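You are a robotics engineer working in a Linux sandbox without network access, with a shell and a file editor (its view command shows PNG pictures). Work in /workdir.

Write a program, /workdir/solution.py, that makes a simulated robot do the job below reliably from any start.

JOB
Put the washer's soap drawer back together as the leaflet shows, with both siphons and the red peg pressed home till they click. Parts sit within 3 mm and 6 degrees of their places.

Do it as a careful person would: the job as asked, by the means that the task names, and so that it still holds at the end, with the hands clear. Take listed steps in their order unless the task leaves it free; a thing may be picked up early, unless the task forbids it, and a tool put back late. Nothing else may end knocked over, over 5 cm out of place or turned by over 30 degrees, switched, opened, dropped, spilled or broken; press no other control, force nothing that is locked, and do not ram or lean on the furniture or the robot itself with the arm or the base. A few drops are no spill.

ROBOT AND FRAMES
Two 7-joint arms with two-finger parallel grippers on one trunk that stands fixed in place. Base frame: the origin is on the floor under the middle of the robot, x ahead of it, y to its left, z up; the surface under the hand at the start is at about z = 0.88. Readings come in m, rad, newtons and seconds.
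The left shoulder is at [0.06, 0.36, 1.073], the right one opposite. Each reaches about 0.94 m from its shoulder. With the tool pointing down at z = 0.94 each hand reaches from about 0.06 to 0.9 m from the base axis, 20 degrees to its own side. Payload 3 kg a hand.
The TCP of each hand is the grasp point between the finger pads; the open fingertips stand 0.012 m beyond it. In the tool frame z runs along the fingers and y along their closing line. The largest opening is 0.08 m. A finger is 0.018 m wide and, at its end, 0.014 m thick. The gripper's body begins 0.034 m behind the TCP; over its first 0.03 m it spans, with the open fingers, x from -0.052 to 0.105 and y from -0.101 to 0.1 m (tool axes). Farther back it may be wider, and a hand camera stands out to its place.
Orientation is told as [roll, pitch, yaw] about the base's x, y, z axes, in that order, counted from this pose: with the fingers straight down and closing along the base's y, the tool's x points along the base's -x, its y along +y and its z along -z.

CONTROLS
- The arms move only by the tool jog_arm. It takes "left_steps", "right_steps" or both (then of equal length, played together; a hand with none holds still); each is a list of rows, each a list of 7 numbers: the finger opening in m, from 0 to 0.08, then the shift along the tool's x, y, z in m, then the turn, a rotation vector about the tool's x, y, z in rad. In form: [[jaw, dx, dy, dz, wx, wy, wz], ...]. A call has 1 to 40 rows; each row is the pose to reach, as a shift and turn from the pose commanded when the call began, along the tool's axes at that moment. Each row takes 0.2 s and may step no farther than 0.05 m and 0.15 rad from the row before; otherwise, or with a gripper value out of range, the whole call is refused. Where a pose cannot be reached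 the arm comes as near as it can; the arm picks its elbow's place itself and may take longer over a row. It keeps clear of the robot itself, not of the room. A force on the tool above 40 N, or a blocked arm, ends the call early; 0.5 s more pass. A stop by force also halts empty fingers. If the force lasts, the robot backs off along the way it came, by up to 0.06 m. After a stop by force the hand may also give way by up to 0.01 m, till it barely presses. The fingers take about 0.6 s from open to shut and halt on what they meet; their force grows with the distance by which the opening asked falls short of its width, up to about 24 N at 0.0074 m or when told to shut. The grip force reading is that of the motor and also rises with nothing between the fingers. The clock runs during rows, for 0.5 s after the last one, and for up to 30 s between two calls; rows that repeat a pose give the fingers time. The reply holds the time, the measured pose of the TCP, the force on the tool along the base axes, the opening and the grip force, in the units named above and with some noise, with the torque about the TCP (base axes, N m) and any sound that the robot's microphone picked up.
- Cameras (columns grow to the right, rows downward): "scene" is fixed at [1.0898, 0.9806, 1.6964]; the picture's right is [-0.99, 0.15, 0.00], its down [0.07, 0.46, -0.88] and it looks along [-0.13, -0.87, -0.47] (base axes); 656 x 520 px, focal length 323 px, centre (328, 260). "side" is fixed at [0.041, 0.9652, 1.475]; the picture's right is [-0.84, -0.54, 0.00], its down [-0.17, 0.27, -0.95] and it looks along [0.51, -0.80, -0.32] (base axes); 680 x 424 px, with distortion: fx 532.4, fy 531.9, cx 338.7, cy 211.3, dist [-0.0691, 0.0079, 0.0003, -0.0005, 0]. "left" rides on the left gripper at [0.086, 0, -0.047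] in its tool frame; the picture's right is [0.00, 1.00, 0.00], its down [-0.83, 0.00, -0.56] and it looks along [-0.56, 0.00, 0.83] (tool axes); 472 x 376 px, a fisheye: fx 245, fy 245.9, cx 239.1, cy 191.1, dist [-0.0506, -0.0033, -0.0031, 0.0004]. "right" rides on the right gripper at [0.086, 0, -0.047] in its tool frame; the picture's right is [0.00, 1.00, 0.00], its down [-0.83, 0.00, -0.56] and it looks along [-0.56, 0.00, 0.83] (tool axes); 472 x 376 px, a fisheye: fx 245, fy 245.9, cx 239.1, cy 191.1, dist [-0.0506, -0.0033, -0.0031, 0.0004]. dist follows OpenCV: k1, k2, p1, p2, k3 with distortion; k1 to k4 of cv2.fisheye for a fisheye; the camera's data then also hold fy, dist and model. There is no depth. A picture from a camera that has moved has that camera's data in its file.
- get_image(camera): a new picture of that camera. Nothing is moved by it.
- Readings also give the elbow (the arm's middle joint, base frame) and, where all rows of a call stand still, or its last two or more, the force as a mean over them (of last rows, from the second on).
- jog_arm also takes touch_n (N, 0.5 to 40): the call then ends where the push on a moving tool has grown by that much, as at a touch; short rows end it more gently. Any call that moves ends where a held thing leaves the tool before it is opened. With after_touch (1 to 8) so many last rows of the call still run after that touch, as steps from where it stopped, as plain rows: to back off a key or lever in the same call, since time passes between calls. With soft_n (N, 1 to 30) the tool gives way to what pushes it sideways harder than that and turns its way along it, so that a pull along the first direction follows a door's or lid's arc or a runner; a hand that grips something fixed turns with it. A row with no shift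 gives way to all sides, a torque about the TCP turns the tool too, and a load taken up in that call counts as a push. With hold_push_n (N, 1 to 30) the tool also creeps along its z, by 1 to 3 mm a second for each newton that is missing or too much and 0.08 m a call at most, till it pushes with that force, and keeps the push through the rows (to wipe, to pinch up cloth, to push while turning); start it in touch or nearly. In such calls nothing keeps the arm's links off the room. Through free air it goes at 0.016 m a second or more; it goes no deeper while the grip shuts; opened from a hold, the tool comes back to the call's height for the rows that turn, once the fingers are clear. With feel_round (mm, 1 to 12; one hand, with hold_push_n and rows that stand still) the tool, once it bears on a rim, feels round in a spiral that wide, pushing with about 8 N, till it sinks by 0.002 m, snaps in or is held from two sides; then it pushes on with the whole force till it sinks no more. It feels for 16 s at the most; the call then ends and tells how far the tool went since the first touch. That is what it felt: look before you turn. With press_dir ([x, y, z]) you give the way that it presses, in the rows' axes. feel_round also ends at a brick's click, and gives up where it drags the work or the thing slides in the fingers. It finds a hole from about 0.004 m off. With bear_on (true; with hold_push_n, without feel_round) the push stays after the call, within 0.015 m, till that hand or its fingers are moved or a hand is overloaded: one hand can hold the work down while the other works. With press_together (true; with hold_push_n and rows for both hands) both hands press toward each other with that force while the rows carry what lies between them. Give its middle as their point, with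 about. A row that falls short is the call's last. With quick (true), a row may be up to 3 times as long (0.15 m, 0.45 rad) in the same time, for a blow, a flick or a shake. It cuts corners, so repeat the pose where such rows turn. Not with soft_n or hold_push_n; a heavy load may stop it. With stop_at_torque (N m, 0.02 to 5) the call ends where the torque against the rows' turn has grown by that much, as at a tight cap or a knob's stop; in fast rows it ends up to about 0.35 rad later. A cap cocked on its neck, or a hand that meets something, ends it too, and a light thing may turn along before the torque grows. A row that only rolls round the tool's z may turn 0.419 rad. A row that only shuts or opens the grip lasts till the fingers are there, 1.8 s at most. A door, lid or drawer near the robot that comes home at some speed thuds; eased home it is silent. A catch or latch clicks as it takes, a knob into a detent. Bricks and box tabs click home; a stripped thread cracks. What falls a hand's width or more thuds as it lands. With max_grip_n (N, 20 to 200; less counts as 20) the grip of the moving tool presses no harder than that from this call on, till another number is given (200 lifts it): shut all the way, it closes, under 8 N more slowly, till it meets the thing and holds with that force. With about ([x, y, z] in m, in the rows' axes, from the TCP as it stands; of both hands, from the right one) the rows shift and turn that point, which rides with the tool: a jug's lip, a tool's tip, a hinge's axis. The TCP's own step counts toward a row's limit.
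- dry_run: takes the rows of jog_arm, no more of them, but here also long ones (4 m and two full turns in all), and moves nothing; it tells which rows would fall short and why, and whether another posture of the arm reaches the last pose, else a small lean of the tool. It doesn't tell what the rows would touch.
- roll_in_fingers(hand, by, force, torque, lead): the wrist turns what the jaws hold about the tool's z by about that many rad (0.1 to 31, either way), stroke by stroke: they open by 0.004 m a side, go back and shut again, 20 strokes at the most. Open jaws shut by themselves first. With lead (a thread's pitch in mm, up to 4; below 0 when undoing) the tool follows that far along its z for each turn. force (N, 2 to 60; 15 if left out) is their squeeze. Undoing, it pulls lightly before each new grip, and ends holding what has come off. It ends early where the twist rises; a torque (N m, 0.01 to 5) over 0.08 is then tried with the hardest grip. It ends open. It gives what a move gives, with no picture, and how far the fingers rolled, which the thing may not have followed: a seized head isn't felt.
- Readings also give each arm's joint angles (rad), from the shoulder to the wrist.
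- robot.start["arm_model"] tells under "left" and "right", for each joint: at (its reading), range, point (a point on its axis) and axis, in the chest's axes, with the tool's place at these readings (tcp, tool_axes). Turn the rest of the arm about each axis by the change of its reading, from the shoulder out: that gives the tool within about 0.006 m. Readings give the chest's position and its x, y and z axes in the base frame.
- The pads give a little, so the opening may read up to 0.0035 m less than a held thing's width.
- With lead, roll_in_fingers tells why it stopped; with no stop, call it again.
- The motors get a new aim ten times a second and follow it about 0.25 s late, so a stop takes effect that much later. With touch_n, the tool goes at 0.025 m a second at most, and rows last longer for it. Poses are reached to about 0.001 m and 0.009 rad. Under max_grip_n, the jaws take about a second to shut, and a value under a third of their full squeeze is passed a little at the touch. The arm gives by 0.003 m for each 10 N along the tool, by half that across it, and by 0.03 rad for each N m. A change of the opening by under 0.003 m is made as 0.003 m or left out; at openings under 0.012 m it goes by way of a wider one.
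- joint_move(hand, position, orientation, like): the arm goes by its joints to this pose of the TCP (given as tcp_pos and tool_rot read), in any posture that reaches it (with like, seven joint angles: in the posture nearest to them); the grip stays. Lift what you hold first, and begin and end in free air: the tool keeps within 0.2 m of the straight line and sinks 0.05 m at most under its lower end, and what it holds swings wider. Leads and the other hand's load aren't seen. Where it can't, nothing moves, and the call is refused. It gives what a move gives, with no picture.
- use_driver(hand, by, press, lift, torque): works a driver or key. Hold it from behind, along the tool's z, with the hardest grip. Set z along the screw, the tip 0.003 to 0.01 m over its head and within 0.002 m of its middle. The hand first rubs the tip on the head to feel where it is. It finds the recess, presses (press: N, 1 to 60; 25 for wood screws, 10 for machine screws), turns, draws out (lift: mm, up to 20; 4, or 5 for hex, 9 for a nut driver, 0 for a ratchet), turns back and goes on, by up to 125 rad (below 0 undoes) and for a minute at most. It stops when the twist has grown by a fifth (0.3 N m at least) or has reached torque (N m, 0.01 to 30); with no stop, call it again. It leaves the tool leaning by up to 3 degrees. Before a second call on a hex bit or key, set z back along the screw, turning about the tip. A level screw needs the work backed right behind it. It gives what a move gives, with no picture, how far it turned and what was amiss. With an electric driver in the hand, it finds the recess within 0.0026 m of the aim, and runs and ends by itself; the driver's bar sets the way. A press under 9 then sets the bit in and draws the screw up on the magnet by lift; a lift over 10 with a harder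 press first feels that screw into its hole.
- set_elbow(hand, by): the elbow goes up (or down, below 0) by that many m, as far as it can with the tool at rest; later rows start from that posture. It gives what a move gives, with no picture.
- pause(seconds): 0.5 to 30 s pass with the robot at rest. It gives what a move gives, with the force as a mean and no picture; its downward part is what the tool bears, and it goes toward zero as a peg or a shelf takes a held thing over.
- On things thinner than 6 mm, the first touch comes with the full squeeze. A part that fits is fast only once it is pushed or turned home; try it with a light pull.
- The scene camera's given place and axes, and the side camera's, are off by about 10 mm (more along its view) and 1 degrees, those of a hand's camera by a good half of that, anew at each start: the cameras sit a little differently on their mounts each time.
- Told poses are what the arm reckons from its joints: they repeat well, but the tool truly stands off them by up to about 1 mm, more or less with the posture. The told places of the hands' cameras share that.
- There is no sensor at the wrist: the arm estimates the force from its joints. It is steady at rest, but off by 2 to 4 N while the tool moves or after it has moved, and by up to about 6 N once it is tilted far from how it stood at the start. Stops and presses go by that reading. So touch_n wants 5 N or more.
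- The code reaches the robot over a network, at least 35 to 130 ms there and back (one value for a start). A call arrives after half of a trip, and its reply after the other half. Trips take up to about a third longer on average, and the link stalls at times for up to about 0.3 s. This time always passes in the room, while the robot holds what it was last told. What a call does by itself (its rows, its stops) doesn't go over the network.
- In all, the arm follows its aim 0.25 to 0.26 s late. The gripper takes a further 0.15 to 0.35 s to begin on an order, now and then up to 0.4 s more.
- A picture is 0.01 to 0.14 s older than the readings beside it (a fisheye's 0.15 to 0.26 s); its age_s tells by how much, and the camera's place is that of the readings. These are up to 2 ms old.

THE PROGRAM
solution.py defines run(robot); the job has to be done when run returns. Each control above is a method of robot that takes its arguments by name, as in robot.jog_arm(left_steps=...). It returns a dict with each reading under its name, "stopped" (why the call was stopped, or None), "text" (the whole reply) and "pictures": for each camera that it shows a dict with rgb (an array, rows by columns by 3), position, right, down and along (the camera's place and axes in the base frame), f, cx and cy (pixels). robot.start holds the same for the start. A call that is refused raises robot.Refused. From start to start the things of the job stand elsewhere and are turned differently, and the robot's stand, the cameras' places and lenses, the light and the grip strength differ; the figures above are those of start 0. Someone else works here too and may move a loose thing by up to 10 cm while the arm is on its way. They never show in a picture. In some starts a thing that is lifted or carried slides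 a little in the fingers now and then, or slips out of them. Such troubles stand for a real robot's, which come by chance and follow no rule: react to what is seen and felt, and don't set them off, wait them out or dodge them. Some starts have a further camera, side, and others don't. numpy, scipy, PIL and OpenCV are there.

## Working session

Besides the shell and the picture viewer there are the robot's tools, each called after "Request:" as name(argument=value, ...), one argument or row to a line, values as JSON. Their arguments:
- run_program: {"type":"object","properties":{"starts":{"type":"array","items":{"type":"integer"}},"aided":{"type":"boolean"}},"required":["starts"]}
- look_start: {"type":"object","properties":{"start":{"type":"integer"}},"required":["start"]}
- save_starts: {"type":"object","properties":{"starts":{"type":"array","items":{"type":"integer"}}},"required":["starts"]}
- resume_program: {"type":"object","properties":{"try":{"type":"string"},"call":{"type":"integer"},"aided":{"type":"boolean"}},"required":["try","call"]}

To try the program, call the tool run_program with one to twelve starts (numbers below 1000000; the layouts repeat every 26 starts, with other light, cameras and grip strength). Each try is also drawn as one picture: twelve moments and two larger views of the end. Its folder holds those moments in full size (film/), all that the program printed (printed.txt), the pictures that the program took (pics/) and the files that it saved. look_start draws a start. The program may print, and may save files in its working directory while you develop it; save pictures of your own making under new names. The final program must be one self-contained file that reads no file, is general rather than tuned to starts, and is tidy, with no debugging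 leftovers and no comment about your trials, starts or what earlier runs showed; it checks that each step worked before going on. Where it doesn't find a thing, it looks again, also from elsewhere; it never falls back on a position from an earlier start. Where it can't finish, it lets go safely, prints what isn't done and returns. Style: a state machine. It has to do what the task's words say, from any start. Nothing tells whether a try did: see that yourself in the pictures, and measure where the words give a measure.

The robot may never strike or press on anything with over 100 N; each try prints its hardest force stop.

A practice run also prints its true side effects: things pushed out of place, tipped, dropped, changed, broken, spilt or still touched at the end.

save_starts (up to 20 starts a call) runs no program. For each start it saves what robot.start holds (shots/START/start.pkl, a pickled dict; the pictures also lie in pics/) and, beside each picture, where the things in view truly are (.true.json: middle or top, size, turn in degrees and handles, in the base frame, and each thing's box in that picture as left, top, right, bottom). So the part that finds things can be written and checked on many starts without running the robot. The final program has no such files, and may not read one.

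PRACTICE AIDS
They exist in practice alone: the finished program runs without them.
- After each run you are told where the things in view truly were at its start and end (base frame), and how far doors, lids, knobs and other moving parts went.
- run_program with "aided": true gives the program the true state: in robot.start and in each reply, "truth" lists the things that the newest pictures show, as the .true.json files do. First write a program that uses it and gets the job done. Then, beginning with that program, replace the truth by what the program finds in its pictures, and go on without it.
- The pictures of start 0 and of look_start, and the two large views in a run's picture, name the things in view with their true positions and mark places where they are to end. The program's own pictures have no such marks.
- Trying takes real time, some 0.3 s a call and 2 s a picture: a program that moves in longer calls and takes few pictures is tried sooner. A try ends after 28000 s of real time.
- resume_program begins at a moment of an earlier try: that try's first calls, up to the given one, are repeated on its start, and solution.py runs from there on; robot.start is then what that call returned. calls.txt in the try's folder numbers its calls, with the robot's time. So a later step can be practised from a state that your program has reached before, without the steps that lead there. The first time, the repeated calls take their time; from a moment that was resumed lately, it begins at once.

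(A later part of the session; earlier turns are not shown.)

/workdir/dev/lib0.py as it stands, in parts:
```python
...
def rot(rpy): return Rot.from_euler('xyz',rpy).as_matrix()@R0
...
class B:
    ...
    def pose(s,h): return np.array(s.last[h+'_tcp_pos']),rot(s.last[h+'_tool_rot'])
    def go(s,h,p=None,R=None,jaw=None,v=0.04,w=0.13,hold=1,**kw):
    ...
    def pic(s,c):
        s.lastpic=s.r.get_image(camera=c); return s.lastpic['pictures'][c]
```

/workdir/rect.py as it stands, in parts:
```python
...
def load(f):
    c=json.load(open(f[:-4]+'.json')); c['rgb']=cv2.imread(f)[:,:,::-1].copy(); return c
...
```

View /workdir/v/a.png

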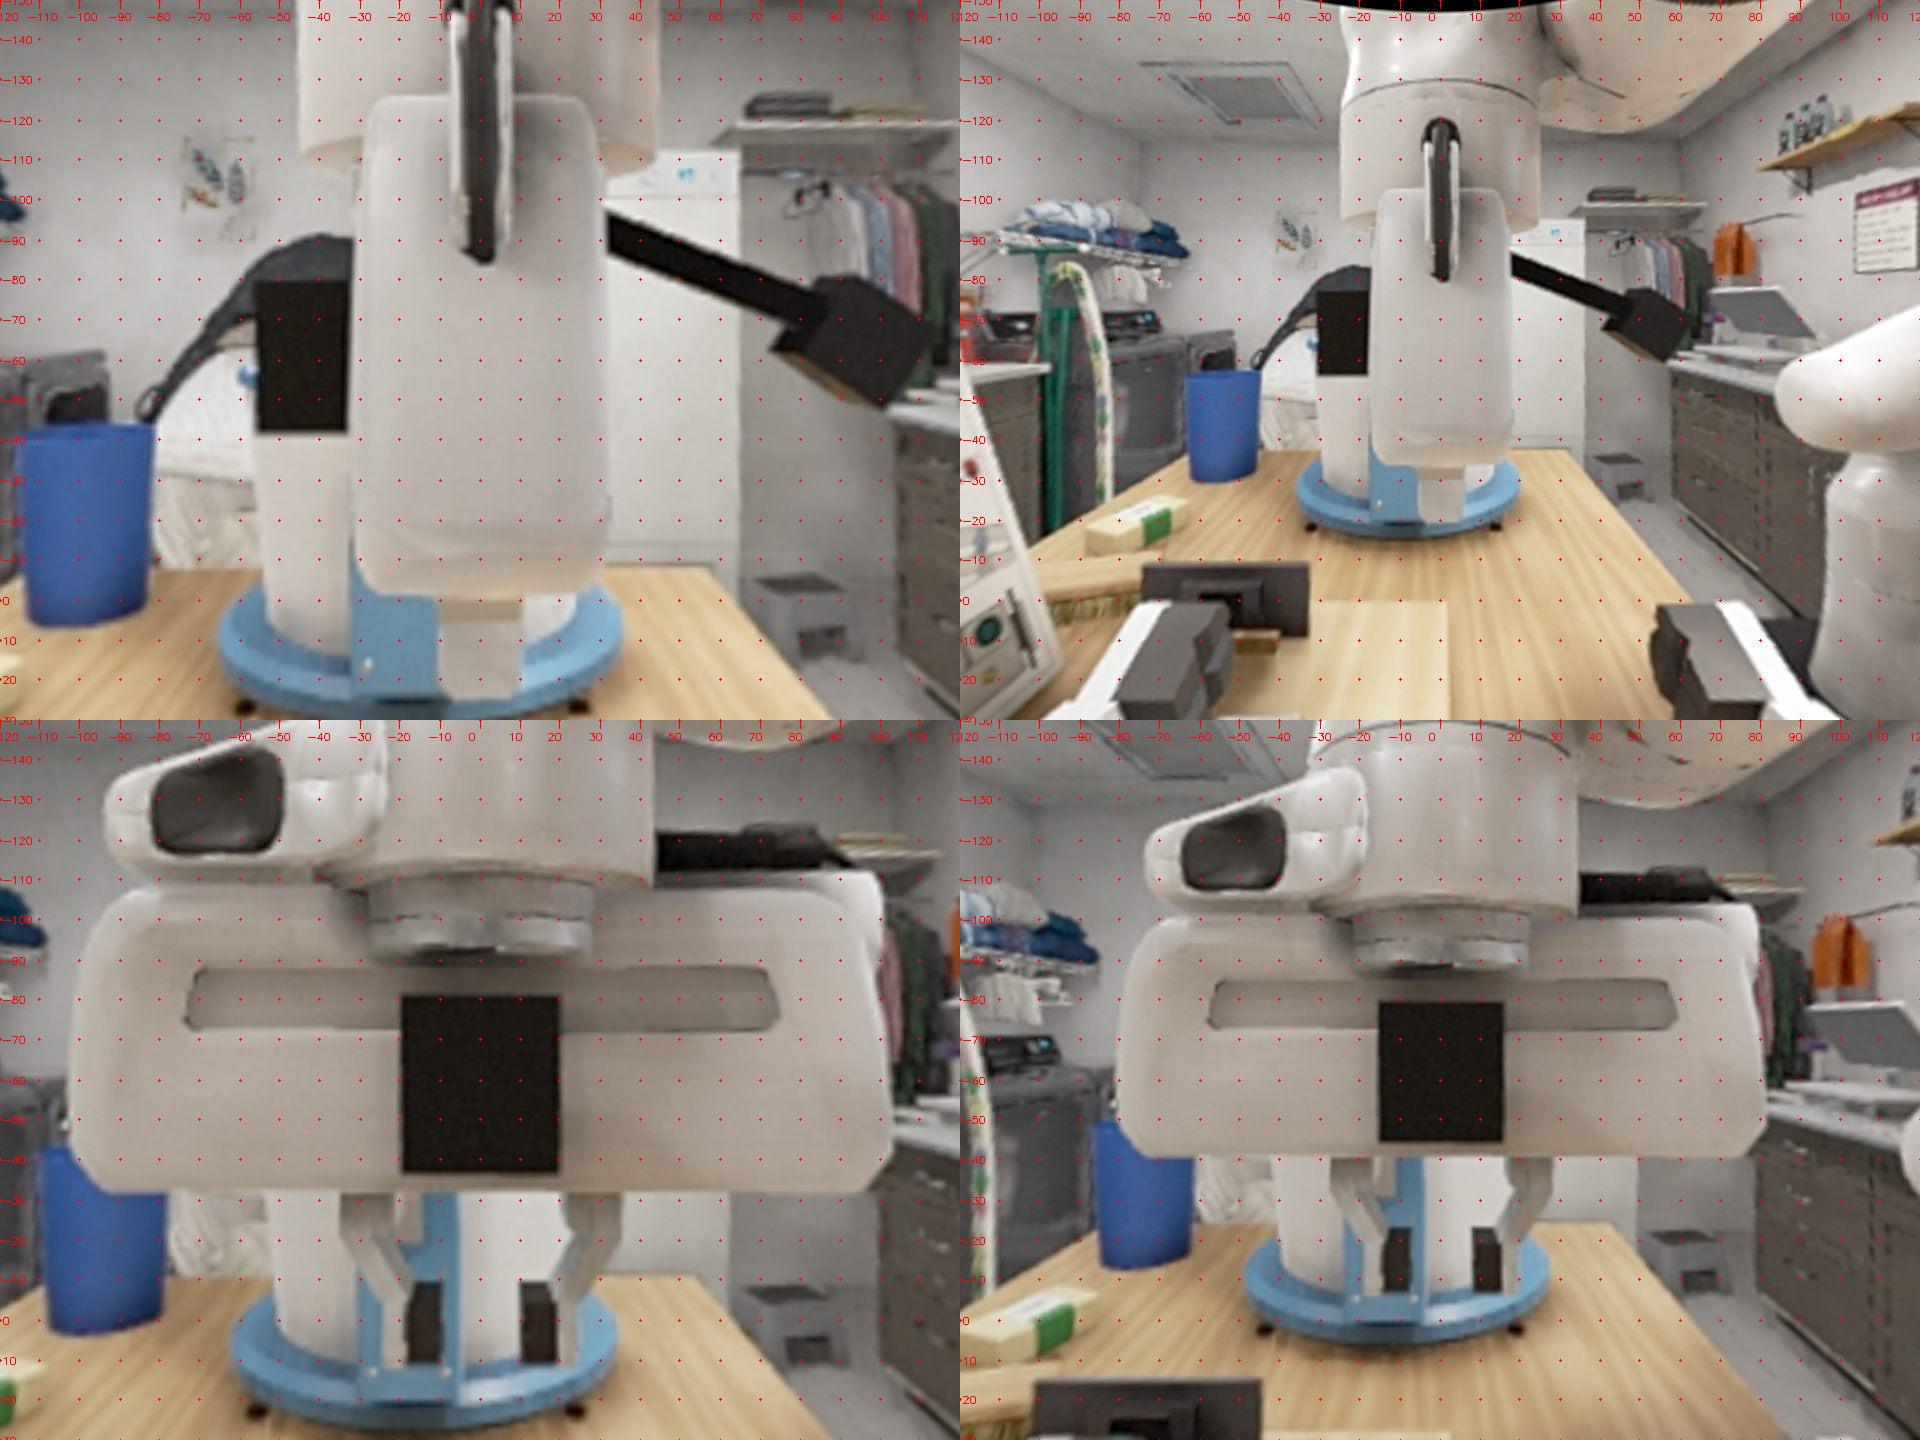

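```bash
cd /workdir; cat >> dev/lib0.py <<'E'
def frame(z,x):
    z=np.array(z,float); z/=np.linalg.norm(z); x=np.array(x,float); x-=z*(x@z); x/=np.linalg.norm(x); return np.stack([x,np.cross(z,x),z],1)
def brief(r,h):
    return f"t={r['clock']} p={r[h+'_tcp_pos']} F={r[h+'_contact_force']} w={r[h+'_gripper_width']} gf={r[h+'_finger_force']} stop={r['stopped']} "+str({k:v for k,v in r.items() if not k.startswith(('left','right','chest','text','truth','pictures','clock','stopped'))})
E
cat dev/lib0.py > solution.py; cat >> solution.py <<'E'
def run(robot):
    b=B(robot); log=[]
    def snap(tag,c):
        p=b.pic(c); log.append((tag,c,p,b.pose('left'),b.pose('right'),dict(b.jaw)))
    def show(tag,h,o,s,Rs,d=0.0):
        for R in Rs:
            b.go(h,[0.55,-s*0.03,1.16],R,hold=2)
            b.go(o,[0.55,s*(0.045+d),1.10-d*0.3],frame([0,-s*0.7,0.7],[0,s*0.3,1]) if 0 else frame([0,-s*0.83,0.56],[0,0,1]),hold=2) if 0 else None
            snap(tag,o)
    def pick(h,p,R,w):
        p=np.array(p); b.go(h,p+[0,0,0.09],R,jaw=w); snap('above',h); b.go(h,p,R,v=0.015,touch_n=8); r=b.go(h,jaw=0.0,hold=4); print('grip',brief(r,h)); snap('gripped',h)
        r=b.go(h,p+[0,0,0.12],R,v=0.02); print('lift',brief(r,h)); snap('lifted',h)
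    def put(h,p,R,w):
        p=np.array(p); b.go(h,p+[0,0,0.15],R); b.go(h,p+[0,0,0.03],R); r=b.go(h,p-[0,0,0.003],R,v=0.005,touch_n=6); print('put',brief(r,h)); b.go(h,jaw=w,hold=3); b.go(h,p+[0,0,0.12],R)
    D=rot([0,0,0])
    # left watches, right holds
    b.go('left',[0.55,0.2,1.2]); b.go('left',[0.55,0.09,1.13],frame([0,-0.9,0.42],[0,0,1]))
    Rc=rot([0,0,1.571]); pick('right',[0.765,-0.105,0.914],Rc,0.03)
    b.go('right',[0.6,-0.1,1.16],Rc)
    for R in (Rc,Rot.from_euler('x',0.9).as_matrix()@Rc,Rot.from_euler('x',1.57).as_matrix()@Rc,Rot.from_euler('x',0.9).as_matrix()@rot([0,0,0.5]),rot([0,0,0])):
        b.go('right',[0.55,-0.03,1.2],R,hold=2); snap('cover','left')
    b.go('right',[0.6,-0.1,1.16],Rc); put('right',[0.765,-0.105,0.914],Rc,0.03)
    pick('right',[0.735,-0.2505,0.955],D,0.03)
    b.go('right',[0.6,-0.15,1.2],D)
    for R in (D,Rot.from_euler('x',0.7).as_matrix()@D,Rot.from_euler('x',1.45).as_matrix()@D,Rot.from_euler('x',0.9).as_matrix()@rot([0,0,0.5]),rot([0,0,1.57]),rot([0,0,2.4])):
        b.go('right',[0.55,-0.06,1.23],R,hold=2); snap('front','left')
    b.go('right',[0.6,-0.15,1.2],D); put('right',[0.735,-0.2505,0.955],D,0.03)
    b.go('left',[0.55,0.25,1.2],D)
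    b.go('right',[0.55,-0.2,1.2]); b.go('right',[0.55,-0.09,1.13],frame([0,0.9,0.42],[0,0,1]))
    pick('left',[0.77,0.09,0.925],D,0.03)
    b.go('left',[0.6,0.1,1.16],D)
    for R in (D,rot([0,0,-1.57]),Rot.from_euler('x',-0.9).as_matrix()@rot([0,0,-1.57])):
        b.go('left',[0.55,0.0,1.2],R,hold=2); snap('peg','right')
    b.go('left',[0.6,0.1,1.16],D); put('left',[0.77,0.09,0.925],D,0.03)
    pick('left',[0.685,0.26,0.949],D,0.02)
    b.go('left',[0.6,0.1,1.16],D)
    for R in (D,rot([0,0,-0.8])):
        b.go('left',[0.55,0.03,1.22],R,hold=2); snap('gate','right')
    b.go('left',[0.6,0.1,1.16],D); put('left',[0.685,0.26,0.949],D,0.02)
    b.go('left',[0.55,0.25,1.2],D)
    q=[0.0,-0.2,0.0,1.9,0.0,1.45,0.0]
    for p,o,like in (([0.6,-0.25,1.15],[0,0,0],q),([0.7,-0.1,1.0],[0,0,2.2],[0.4,0.5,0,1.2,0,1.4,-1.8]),([0.7,-0.1,1.0],[0,0,2.2],[0.1,0.5,0.6,1.2,-0.3,1.4,-1.8]),([0.7,-0.1,1.0],[0,0,-2.0],[0.4,0.5,0,1.2,0,1.4,2.0]),([0.52,-0.1,0.92],[0,0,0],q)):
        try:
            r=robot.joint_move(hand='right',position=p,orientation=o,like=like); b.last=r; print(brief(r,'right'),r['right_joint angles'],r['right_tool_rot'])
        except robot.Refused as e: print('refused',e)
    pickle.dump(log,open('log.pkl','wb'))
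E
```

```text
(no output)
```

Request:
run_program(
  starts=[0],
  aided=true,
)

```text
start 0: the program ran to its end; ended at 172 s after 99 calls; force stops 1, the hardest at 46 N; side effects: handwash crank was changed; dd tub is still touched; picture: runs/008_start0/film.png
truly, at the start (base frame, m): divider middle [0.605, 0.26, 0.919], turned -90.0 degrees; divider middle [0.605, 0.2, 0.919], turned -90.0 degrees; liquid gate middle [0.685, 0.26, 0.919], turned -90.0 degrees; fluff sieve middle [0.685, 0.2, 0.919], turned -90.0 degrees; softener cover middle [0.765, -0.105, 0.902], turned -90.0 degrees; measuring beaker middle [0.731, -0.186, 0.916], turned -109.0 degrees; drawer front middle [0.735, -0.253, 0.921], turned -90.0 degrees; softener siphon middle [0.763, -0.013, 0.898], turned -47.0 degrees; bleach siphon middle [0.646, 0.229, 0.898], turned 25.0 degrees; release peg middle [0.77, 0.09, 0.906], turned -90.0 degrees; crank washer crank middle [0.6, -0.36, 1.099], turned to -0.0 degrees (shut 0.0, open 360.0); wringer top roller middle [0.68, 0.52, 1.079], turned to -0.0 degrees (shut 0.0, open 360.0); wringer crank middle [0.695, 0.52, 1.025], turned to 0.0 degrees (shut 0.0, open 360.0); dispenser body middle [0.655, 0.008, 0.912], turned -90.0 degrees; drawer board middle [0.68, 0.0, 0.891], turned -90.0 degrees; crank washer middle [0.6, -0.572, 1.0], turned 90.0 degrees
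truly, at the end (base frame, m): divider middle [0.605, 0.26, 0.919], turned -90.0 degrees; divider middle [0.605, 0.2, 0.919], turned -90.0 degrees; liquid gate middle [0.686, 0.262, 0.919], turned -90.0 degrees; fluff sieve middle [0.685, 0.2, 0.919], turned -90.0 degrees; softener cover middle [0.766, -0.104, 0.902], turned -90.0 degrees; measuring beaker middle [0.731, -0.186, 0.916], turned -109.0 degrees; drawer front middle [0.735, -0.273, 0.904], turned 90.0 degrees; softener siphon middle [0.761, -0.014, 0.898], turned -134.0 degrees; bleach siphon middle [0.645, 0.23, 0.898], turned 118.0 degrees; release peg middle [0.77, 0.09, 0.906], turned -90.0 degrees; dispenser body middle [0.654, 0.009, 0.912], turned -90.0 degrees; drawer board middle [0.68, 0.0, 0.891], turned -90.0 degrees; crank washer crank middle [0.589, -0.36, 1.098], turned to -10.8 degrees (shut 0.0, open 360.0); wringer top roller middle [0.68, 0.52, 1.079], turned to -0.0 degrees (shut 0.0, open 360.0); drawer leaflet middle [0.938, -0.021, 1.023], turned -93.0 degrees; scrubbing brush middle [0.9, -0.3, 0.9], turned -165.0 degrees
truly, parts that move: crank washer crank turns from 0 (shut) to 360 (open) degrees: -0 at the start, -10.8 to -0 on the way, -10.8 at the end; wringer top roller turns from 0 (shut) to 360 (open) degrees: -0 at the start, -0 to -0 on the way, -0 at the end; wringer crank turns from 0 (shut) to 360 (open) degrees: 0 at the start, 0 to 0 on the way, 0 at the end; island cupboard drawer slides from 0 (shut) to 420 (open) mm: 0 at the start, 0 to 0 on the way, 0 at the end
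', 'stops so far': 1}
lift t=105.7 p=[0.7697, 0.09, 1.0451] F=[-1.4, -0.3, 0.5] w=0.0062 gf=23.7 stop=None {'the right wrist leant on something, up to 6 N': '', 'hardest press of base, trunk or arm so far': '39 N', 'stops so far': 1}
put t=124.5 p=[0.7701, 0.0898, 0.9256] F=[-0.3, -0.7, 5.5] w=0.0062 gf=24.4 stop=None {'hardest press of base, trunk or arm so far': '39 N', 'stops so far': 1}
grip t=136.3 p=[0.685, 0.2597, 0.9491] F=[0.0, 0.9, 0.3] w=0.0034 gf=23.5 stop=None {'hardest press of base, trunk or arm so far': '39 N', 'stops so far': 1}
lift t=138.3 p=[0.6852, 0.2592, 1.0692] F=[0.6, 0.2, 0.1] w=0.0034 gf=24.2 stop=None {'hardest press of base, trunk or arm so far': '39 N', 'stops so far': 1}
STOP left stopped in row 6 (left hand): the force on the tool changed by as much as was asked; the commanded pose now lies on the row's line, as far along as the tool got
put t=151.9 p=[0.685, 0.26, 0.9629] F=[0.9, 0.0, 0.8] w=0.0034 gf=24.2 stop=stopped in row 6 (left hand): the force on the tool changed by as much as was asked; the commanded pose now lies on the row's line, as far along as the tool got {'hardest press of base, trunk or arm so far': '39 N', 'stops so far': 1}
t=159.4 p=[0.6001, -0.2501, 1.1497] F=[-0.1, -1.4, 0.6] w=0.0305 gf=0.1 stop=None {'hardest press of base, trunk or arm so far': '39 N', 'stops so far': 1} [0.183, -0.033, 0.017, 1.906, -0.005, 1.269, 0.199] [-0.005, -0.002, 0.004]
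t=162.8 p=[0.6997, -0.1001, 0.9998] F=[-0.9, -0.2, 1.3] w=0.0305 gf=0.0 stop=None {'hardest press of base, trunk or arm so far': '39 N', 'stops so far': 1} [0.117, 0.524, 0.332, 1.546, -0.18, 1.105, -1.714] [0.002, -0.002, 2.203]
t=164.3 p=[0.6996, -0.1003, 1.0001] F=[-0.6, 1.1, -0.5] w=0.0305 gf=0.0 stop=None {'hardest press of base, trunk or arm so far': '39 N', 'stops so far': 1} [-0.213, 0.637, 0.771, 1.534, -0.469, 1.162, -1.553] [0.0, 0.0, 2.201]
t=169.9 p=[0.7002, -0.0997, 0.9997] F=[0.0, -0.5, 1.2] w=0.0305 gf=0.1 stop=None {'hardest press of base, trunk or arm so far': '39 N', 'stops so far': 1} [1.07, 0.703, -0.902, 1.52, 0.576, 1.203, 2.07] [0.0, 0.0, -2.0]
t=172.1 p=[0.6162, -0.1296, 0.947] F=[-1.5, 0.3, 1.3] w=0.0302 gf=0.1 stop=stopped (right hand): the force on the tool passed its limit at 46 N (the readings are from after the stop); the commanded pose is now the measured one {'hardest press of base, trunk or arm so far': '39 N', 'stops so far': '2, the hardest at 46 N'} [0.874, 0.346, -0.511, 1.997, 0.244, 0.852, 1.094] [0.008, 0.014, -0.868]
```

```bash
cd /workdir; cut -c1-420 runs/008_start0/printed.txt | head -16; cd dev; python3 - <<'E'
import pickle,cv2,numpy as np
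log=pickle.load(open('../runs/008_start0/log.pkl','rb'))
print([(i,l[0],l[1]) for i,l in enumerate(log)])
def sheet(idx,out,cols,crop=None,sc=1.3):
    ims=[]
    for i in idx:
        im=log[i][2]['rgb'][:,:,::-1]
        if crop: im=im[crop[1]:crop[3],crop[0]:crop[2]]
        im=(255*(im/255.)**0.75).astype(np.uint8)
        im=cv2.resize(im,None,fx=sc,fy=sc,interpolation=cv2.INTER_CUBIC); cv2.putText(im,f'{i} {log[i][0]}',(3,14),0,.5,(0,255,255)); ims.append(im)
    while len(ims)%cols: ims.append(ims[0]*0)
    cv2.imwrite(out,np.vstack([np.hstack(ims[k:k+cols]) for k in range(0,len(ims),cols)]))
sheet([i for i,l in enumerate(log) if l[0] in('cover','front','peg','gate')],'../v/a.png',4,(90,40,390,290),1.6)
sheet([i for i,l in enumerate(log) if l[0] in('above','lifted')],'../v/b.png',4,(70,100,400,376),1.45)
E
```

```text
grip t=15.6 p=[0.7649, -0.1052, 0.9143] F=[-0.3, -0.8, 0.1] w=0.0055 gf=24.3 stop=None {}
lift t=17.6 p=[0.7649, -0.1053, 1.0342] F=[-1.6, 0.1, 0.0] w=0.0055 gf=24.0 stop=None {}
STOP right stopped in row 8 (right hand): the force on the tool changed by as much as was asked; the commanded pose now lies on the row's line, as far along as the tool got
put t=40.5 p=[0.7654, -0.1039, 0.9144] F=[0.4, 0.5, 0.5] w=0.0055 gf=23.8 stop=stopped in row 8 (right hand): the force on the tool changed by as much as was asked; the commanded pose now lies on the row's line, as far along as the tool got {}
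grip t=53.4 p=[0.7344, -0.2514, 0.9551] F=[-1.6, -3.1, 0.3] w=0.019 gf=24.1 stop=None {}
lift t=55.4 p=[0.7351, -0.2506, 1.0744] F=[-0.5, -0.6, -1.4] w=0.0065 gf=24.1 stop=None {}
STOP right stopped in row 5 (right hand): the force on the tool changed by as much as was asked; the commanded pose now lies on the row's line, as far along as the tool got
put t=81.1 p=[0.7359, -0.25, 0.9725] F=[0.3, -1.0, 0.3] w=0.0065 gf=23.6 stop=stopped in row 5 (right hand): the force on the tool changed by as much as was asked; the commanded pose now lies on the row's line, as far along as the tool got {}
STOP right stopped in row 16 (right hand): the arm was blocked (hand on something outside); the commanded pose is now the measured one
grip t=103.7 p=[0.7698, 0.09, 0.9256] F=[-0.1, 0.2, 1.0] w=0.0062 gf=24.2 stop=None {'the right wrist leant on something, up to 6 N': '', 'hardest press of base, trunk or arm so far': '39 N', 'stops so far': 1}
lift t=105.7 p=[0.7697, 0.09, 1.0451] F=[-1.4, -0.3, 0.5] w=0.0062 gf=23.7 stop=None {'the right wrist leant on something, up to 6 N': '', 'hardest press of base, trunk or arm so far': '39 N', 'stops so far': 1}
put t=124.5 p=[0.7701, 0.0898, 0.9256] F=[-0.3, -0.7, 5.5] w=0.0062 gf=24.4 stop=None {'hardest press of base, trunk or arm so far': '39 N', 'stops so far': 1}
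grip t=136.3 p=[0.685, 0.2597, 0.9491] F=[0.0, 0.9, 0.3] w=0.0034 gf=23.5 stop=None {'hardest press of base, trunk or arm so far': '39 N', 'stops so far': 1}
lift t=138.3 p=[0.6852, 0.2592, 1.0692] F=[0.6, 0.2, 0.1] w=0.0034 gf=24.2 stop=None {'hardest press of base, trunk or arm so far': '39 N', 'stops so far': 1}
STOP left stopped in row 6 (left hand): the force on the tool changed by as much as was asked; the commanded pose now lies on the row's line, as far along as the tool got
put t=151.9 p=[0.685, 0.26, 0.9629] F=[0.9, 0.0, 0.8] w=0.0034 gf=24.2 stop=stopped in row 6 (left hand): the force on the tool changed by as much as was asked; the commanded pose now lies on the row's line, as far along as the tool got {'hardest press of base, trunk or arm so far': '39 N', 'stops so far': 1}
[(0, 'above', 'right'), (1, 'gripped', 'right'), (2, 'lifted', 'right'), (3, 'cover', 'left'), (4, 'cover', 'left'), (5, 'cover', 'left'), (6, 'cover', 'left'), (7, 'cover', 'left'), (8, 'above', 'right'), (9, 'gripped', 'right'), (10, 'lifted', 'right'), (11, 'front', 'left'), (12, 'front', 'left'), (13, 'front', 'left'), (14, 'front', 'left'), (15, 'front', 'left'), (16, 'front', 'left'), (17, 'above', 'left'), (18, 'gripped', 'left'), (19, 'lifted', 'left'), (20, 'peg', 'right'), (21, 'peg', 'right'), (22, 'peg', 'right'), (23, 'above', 'left'), (24, 'gripped', 'left'), (25, 'lifted', 'left'), (26, 'gate', 'right'), (27, 'gate', 'right')]
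```

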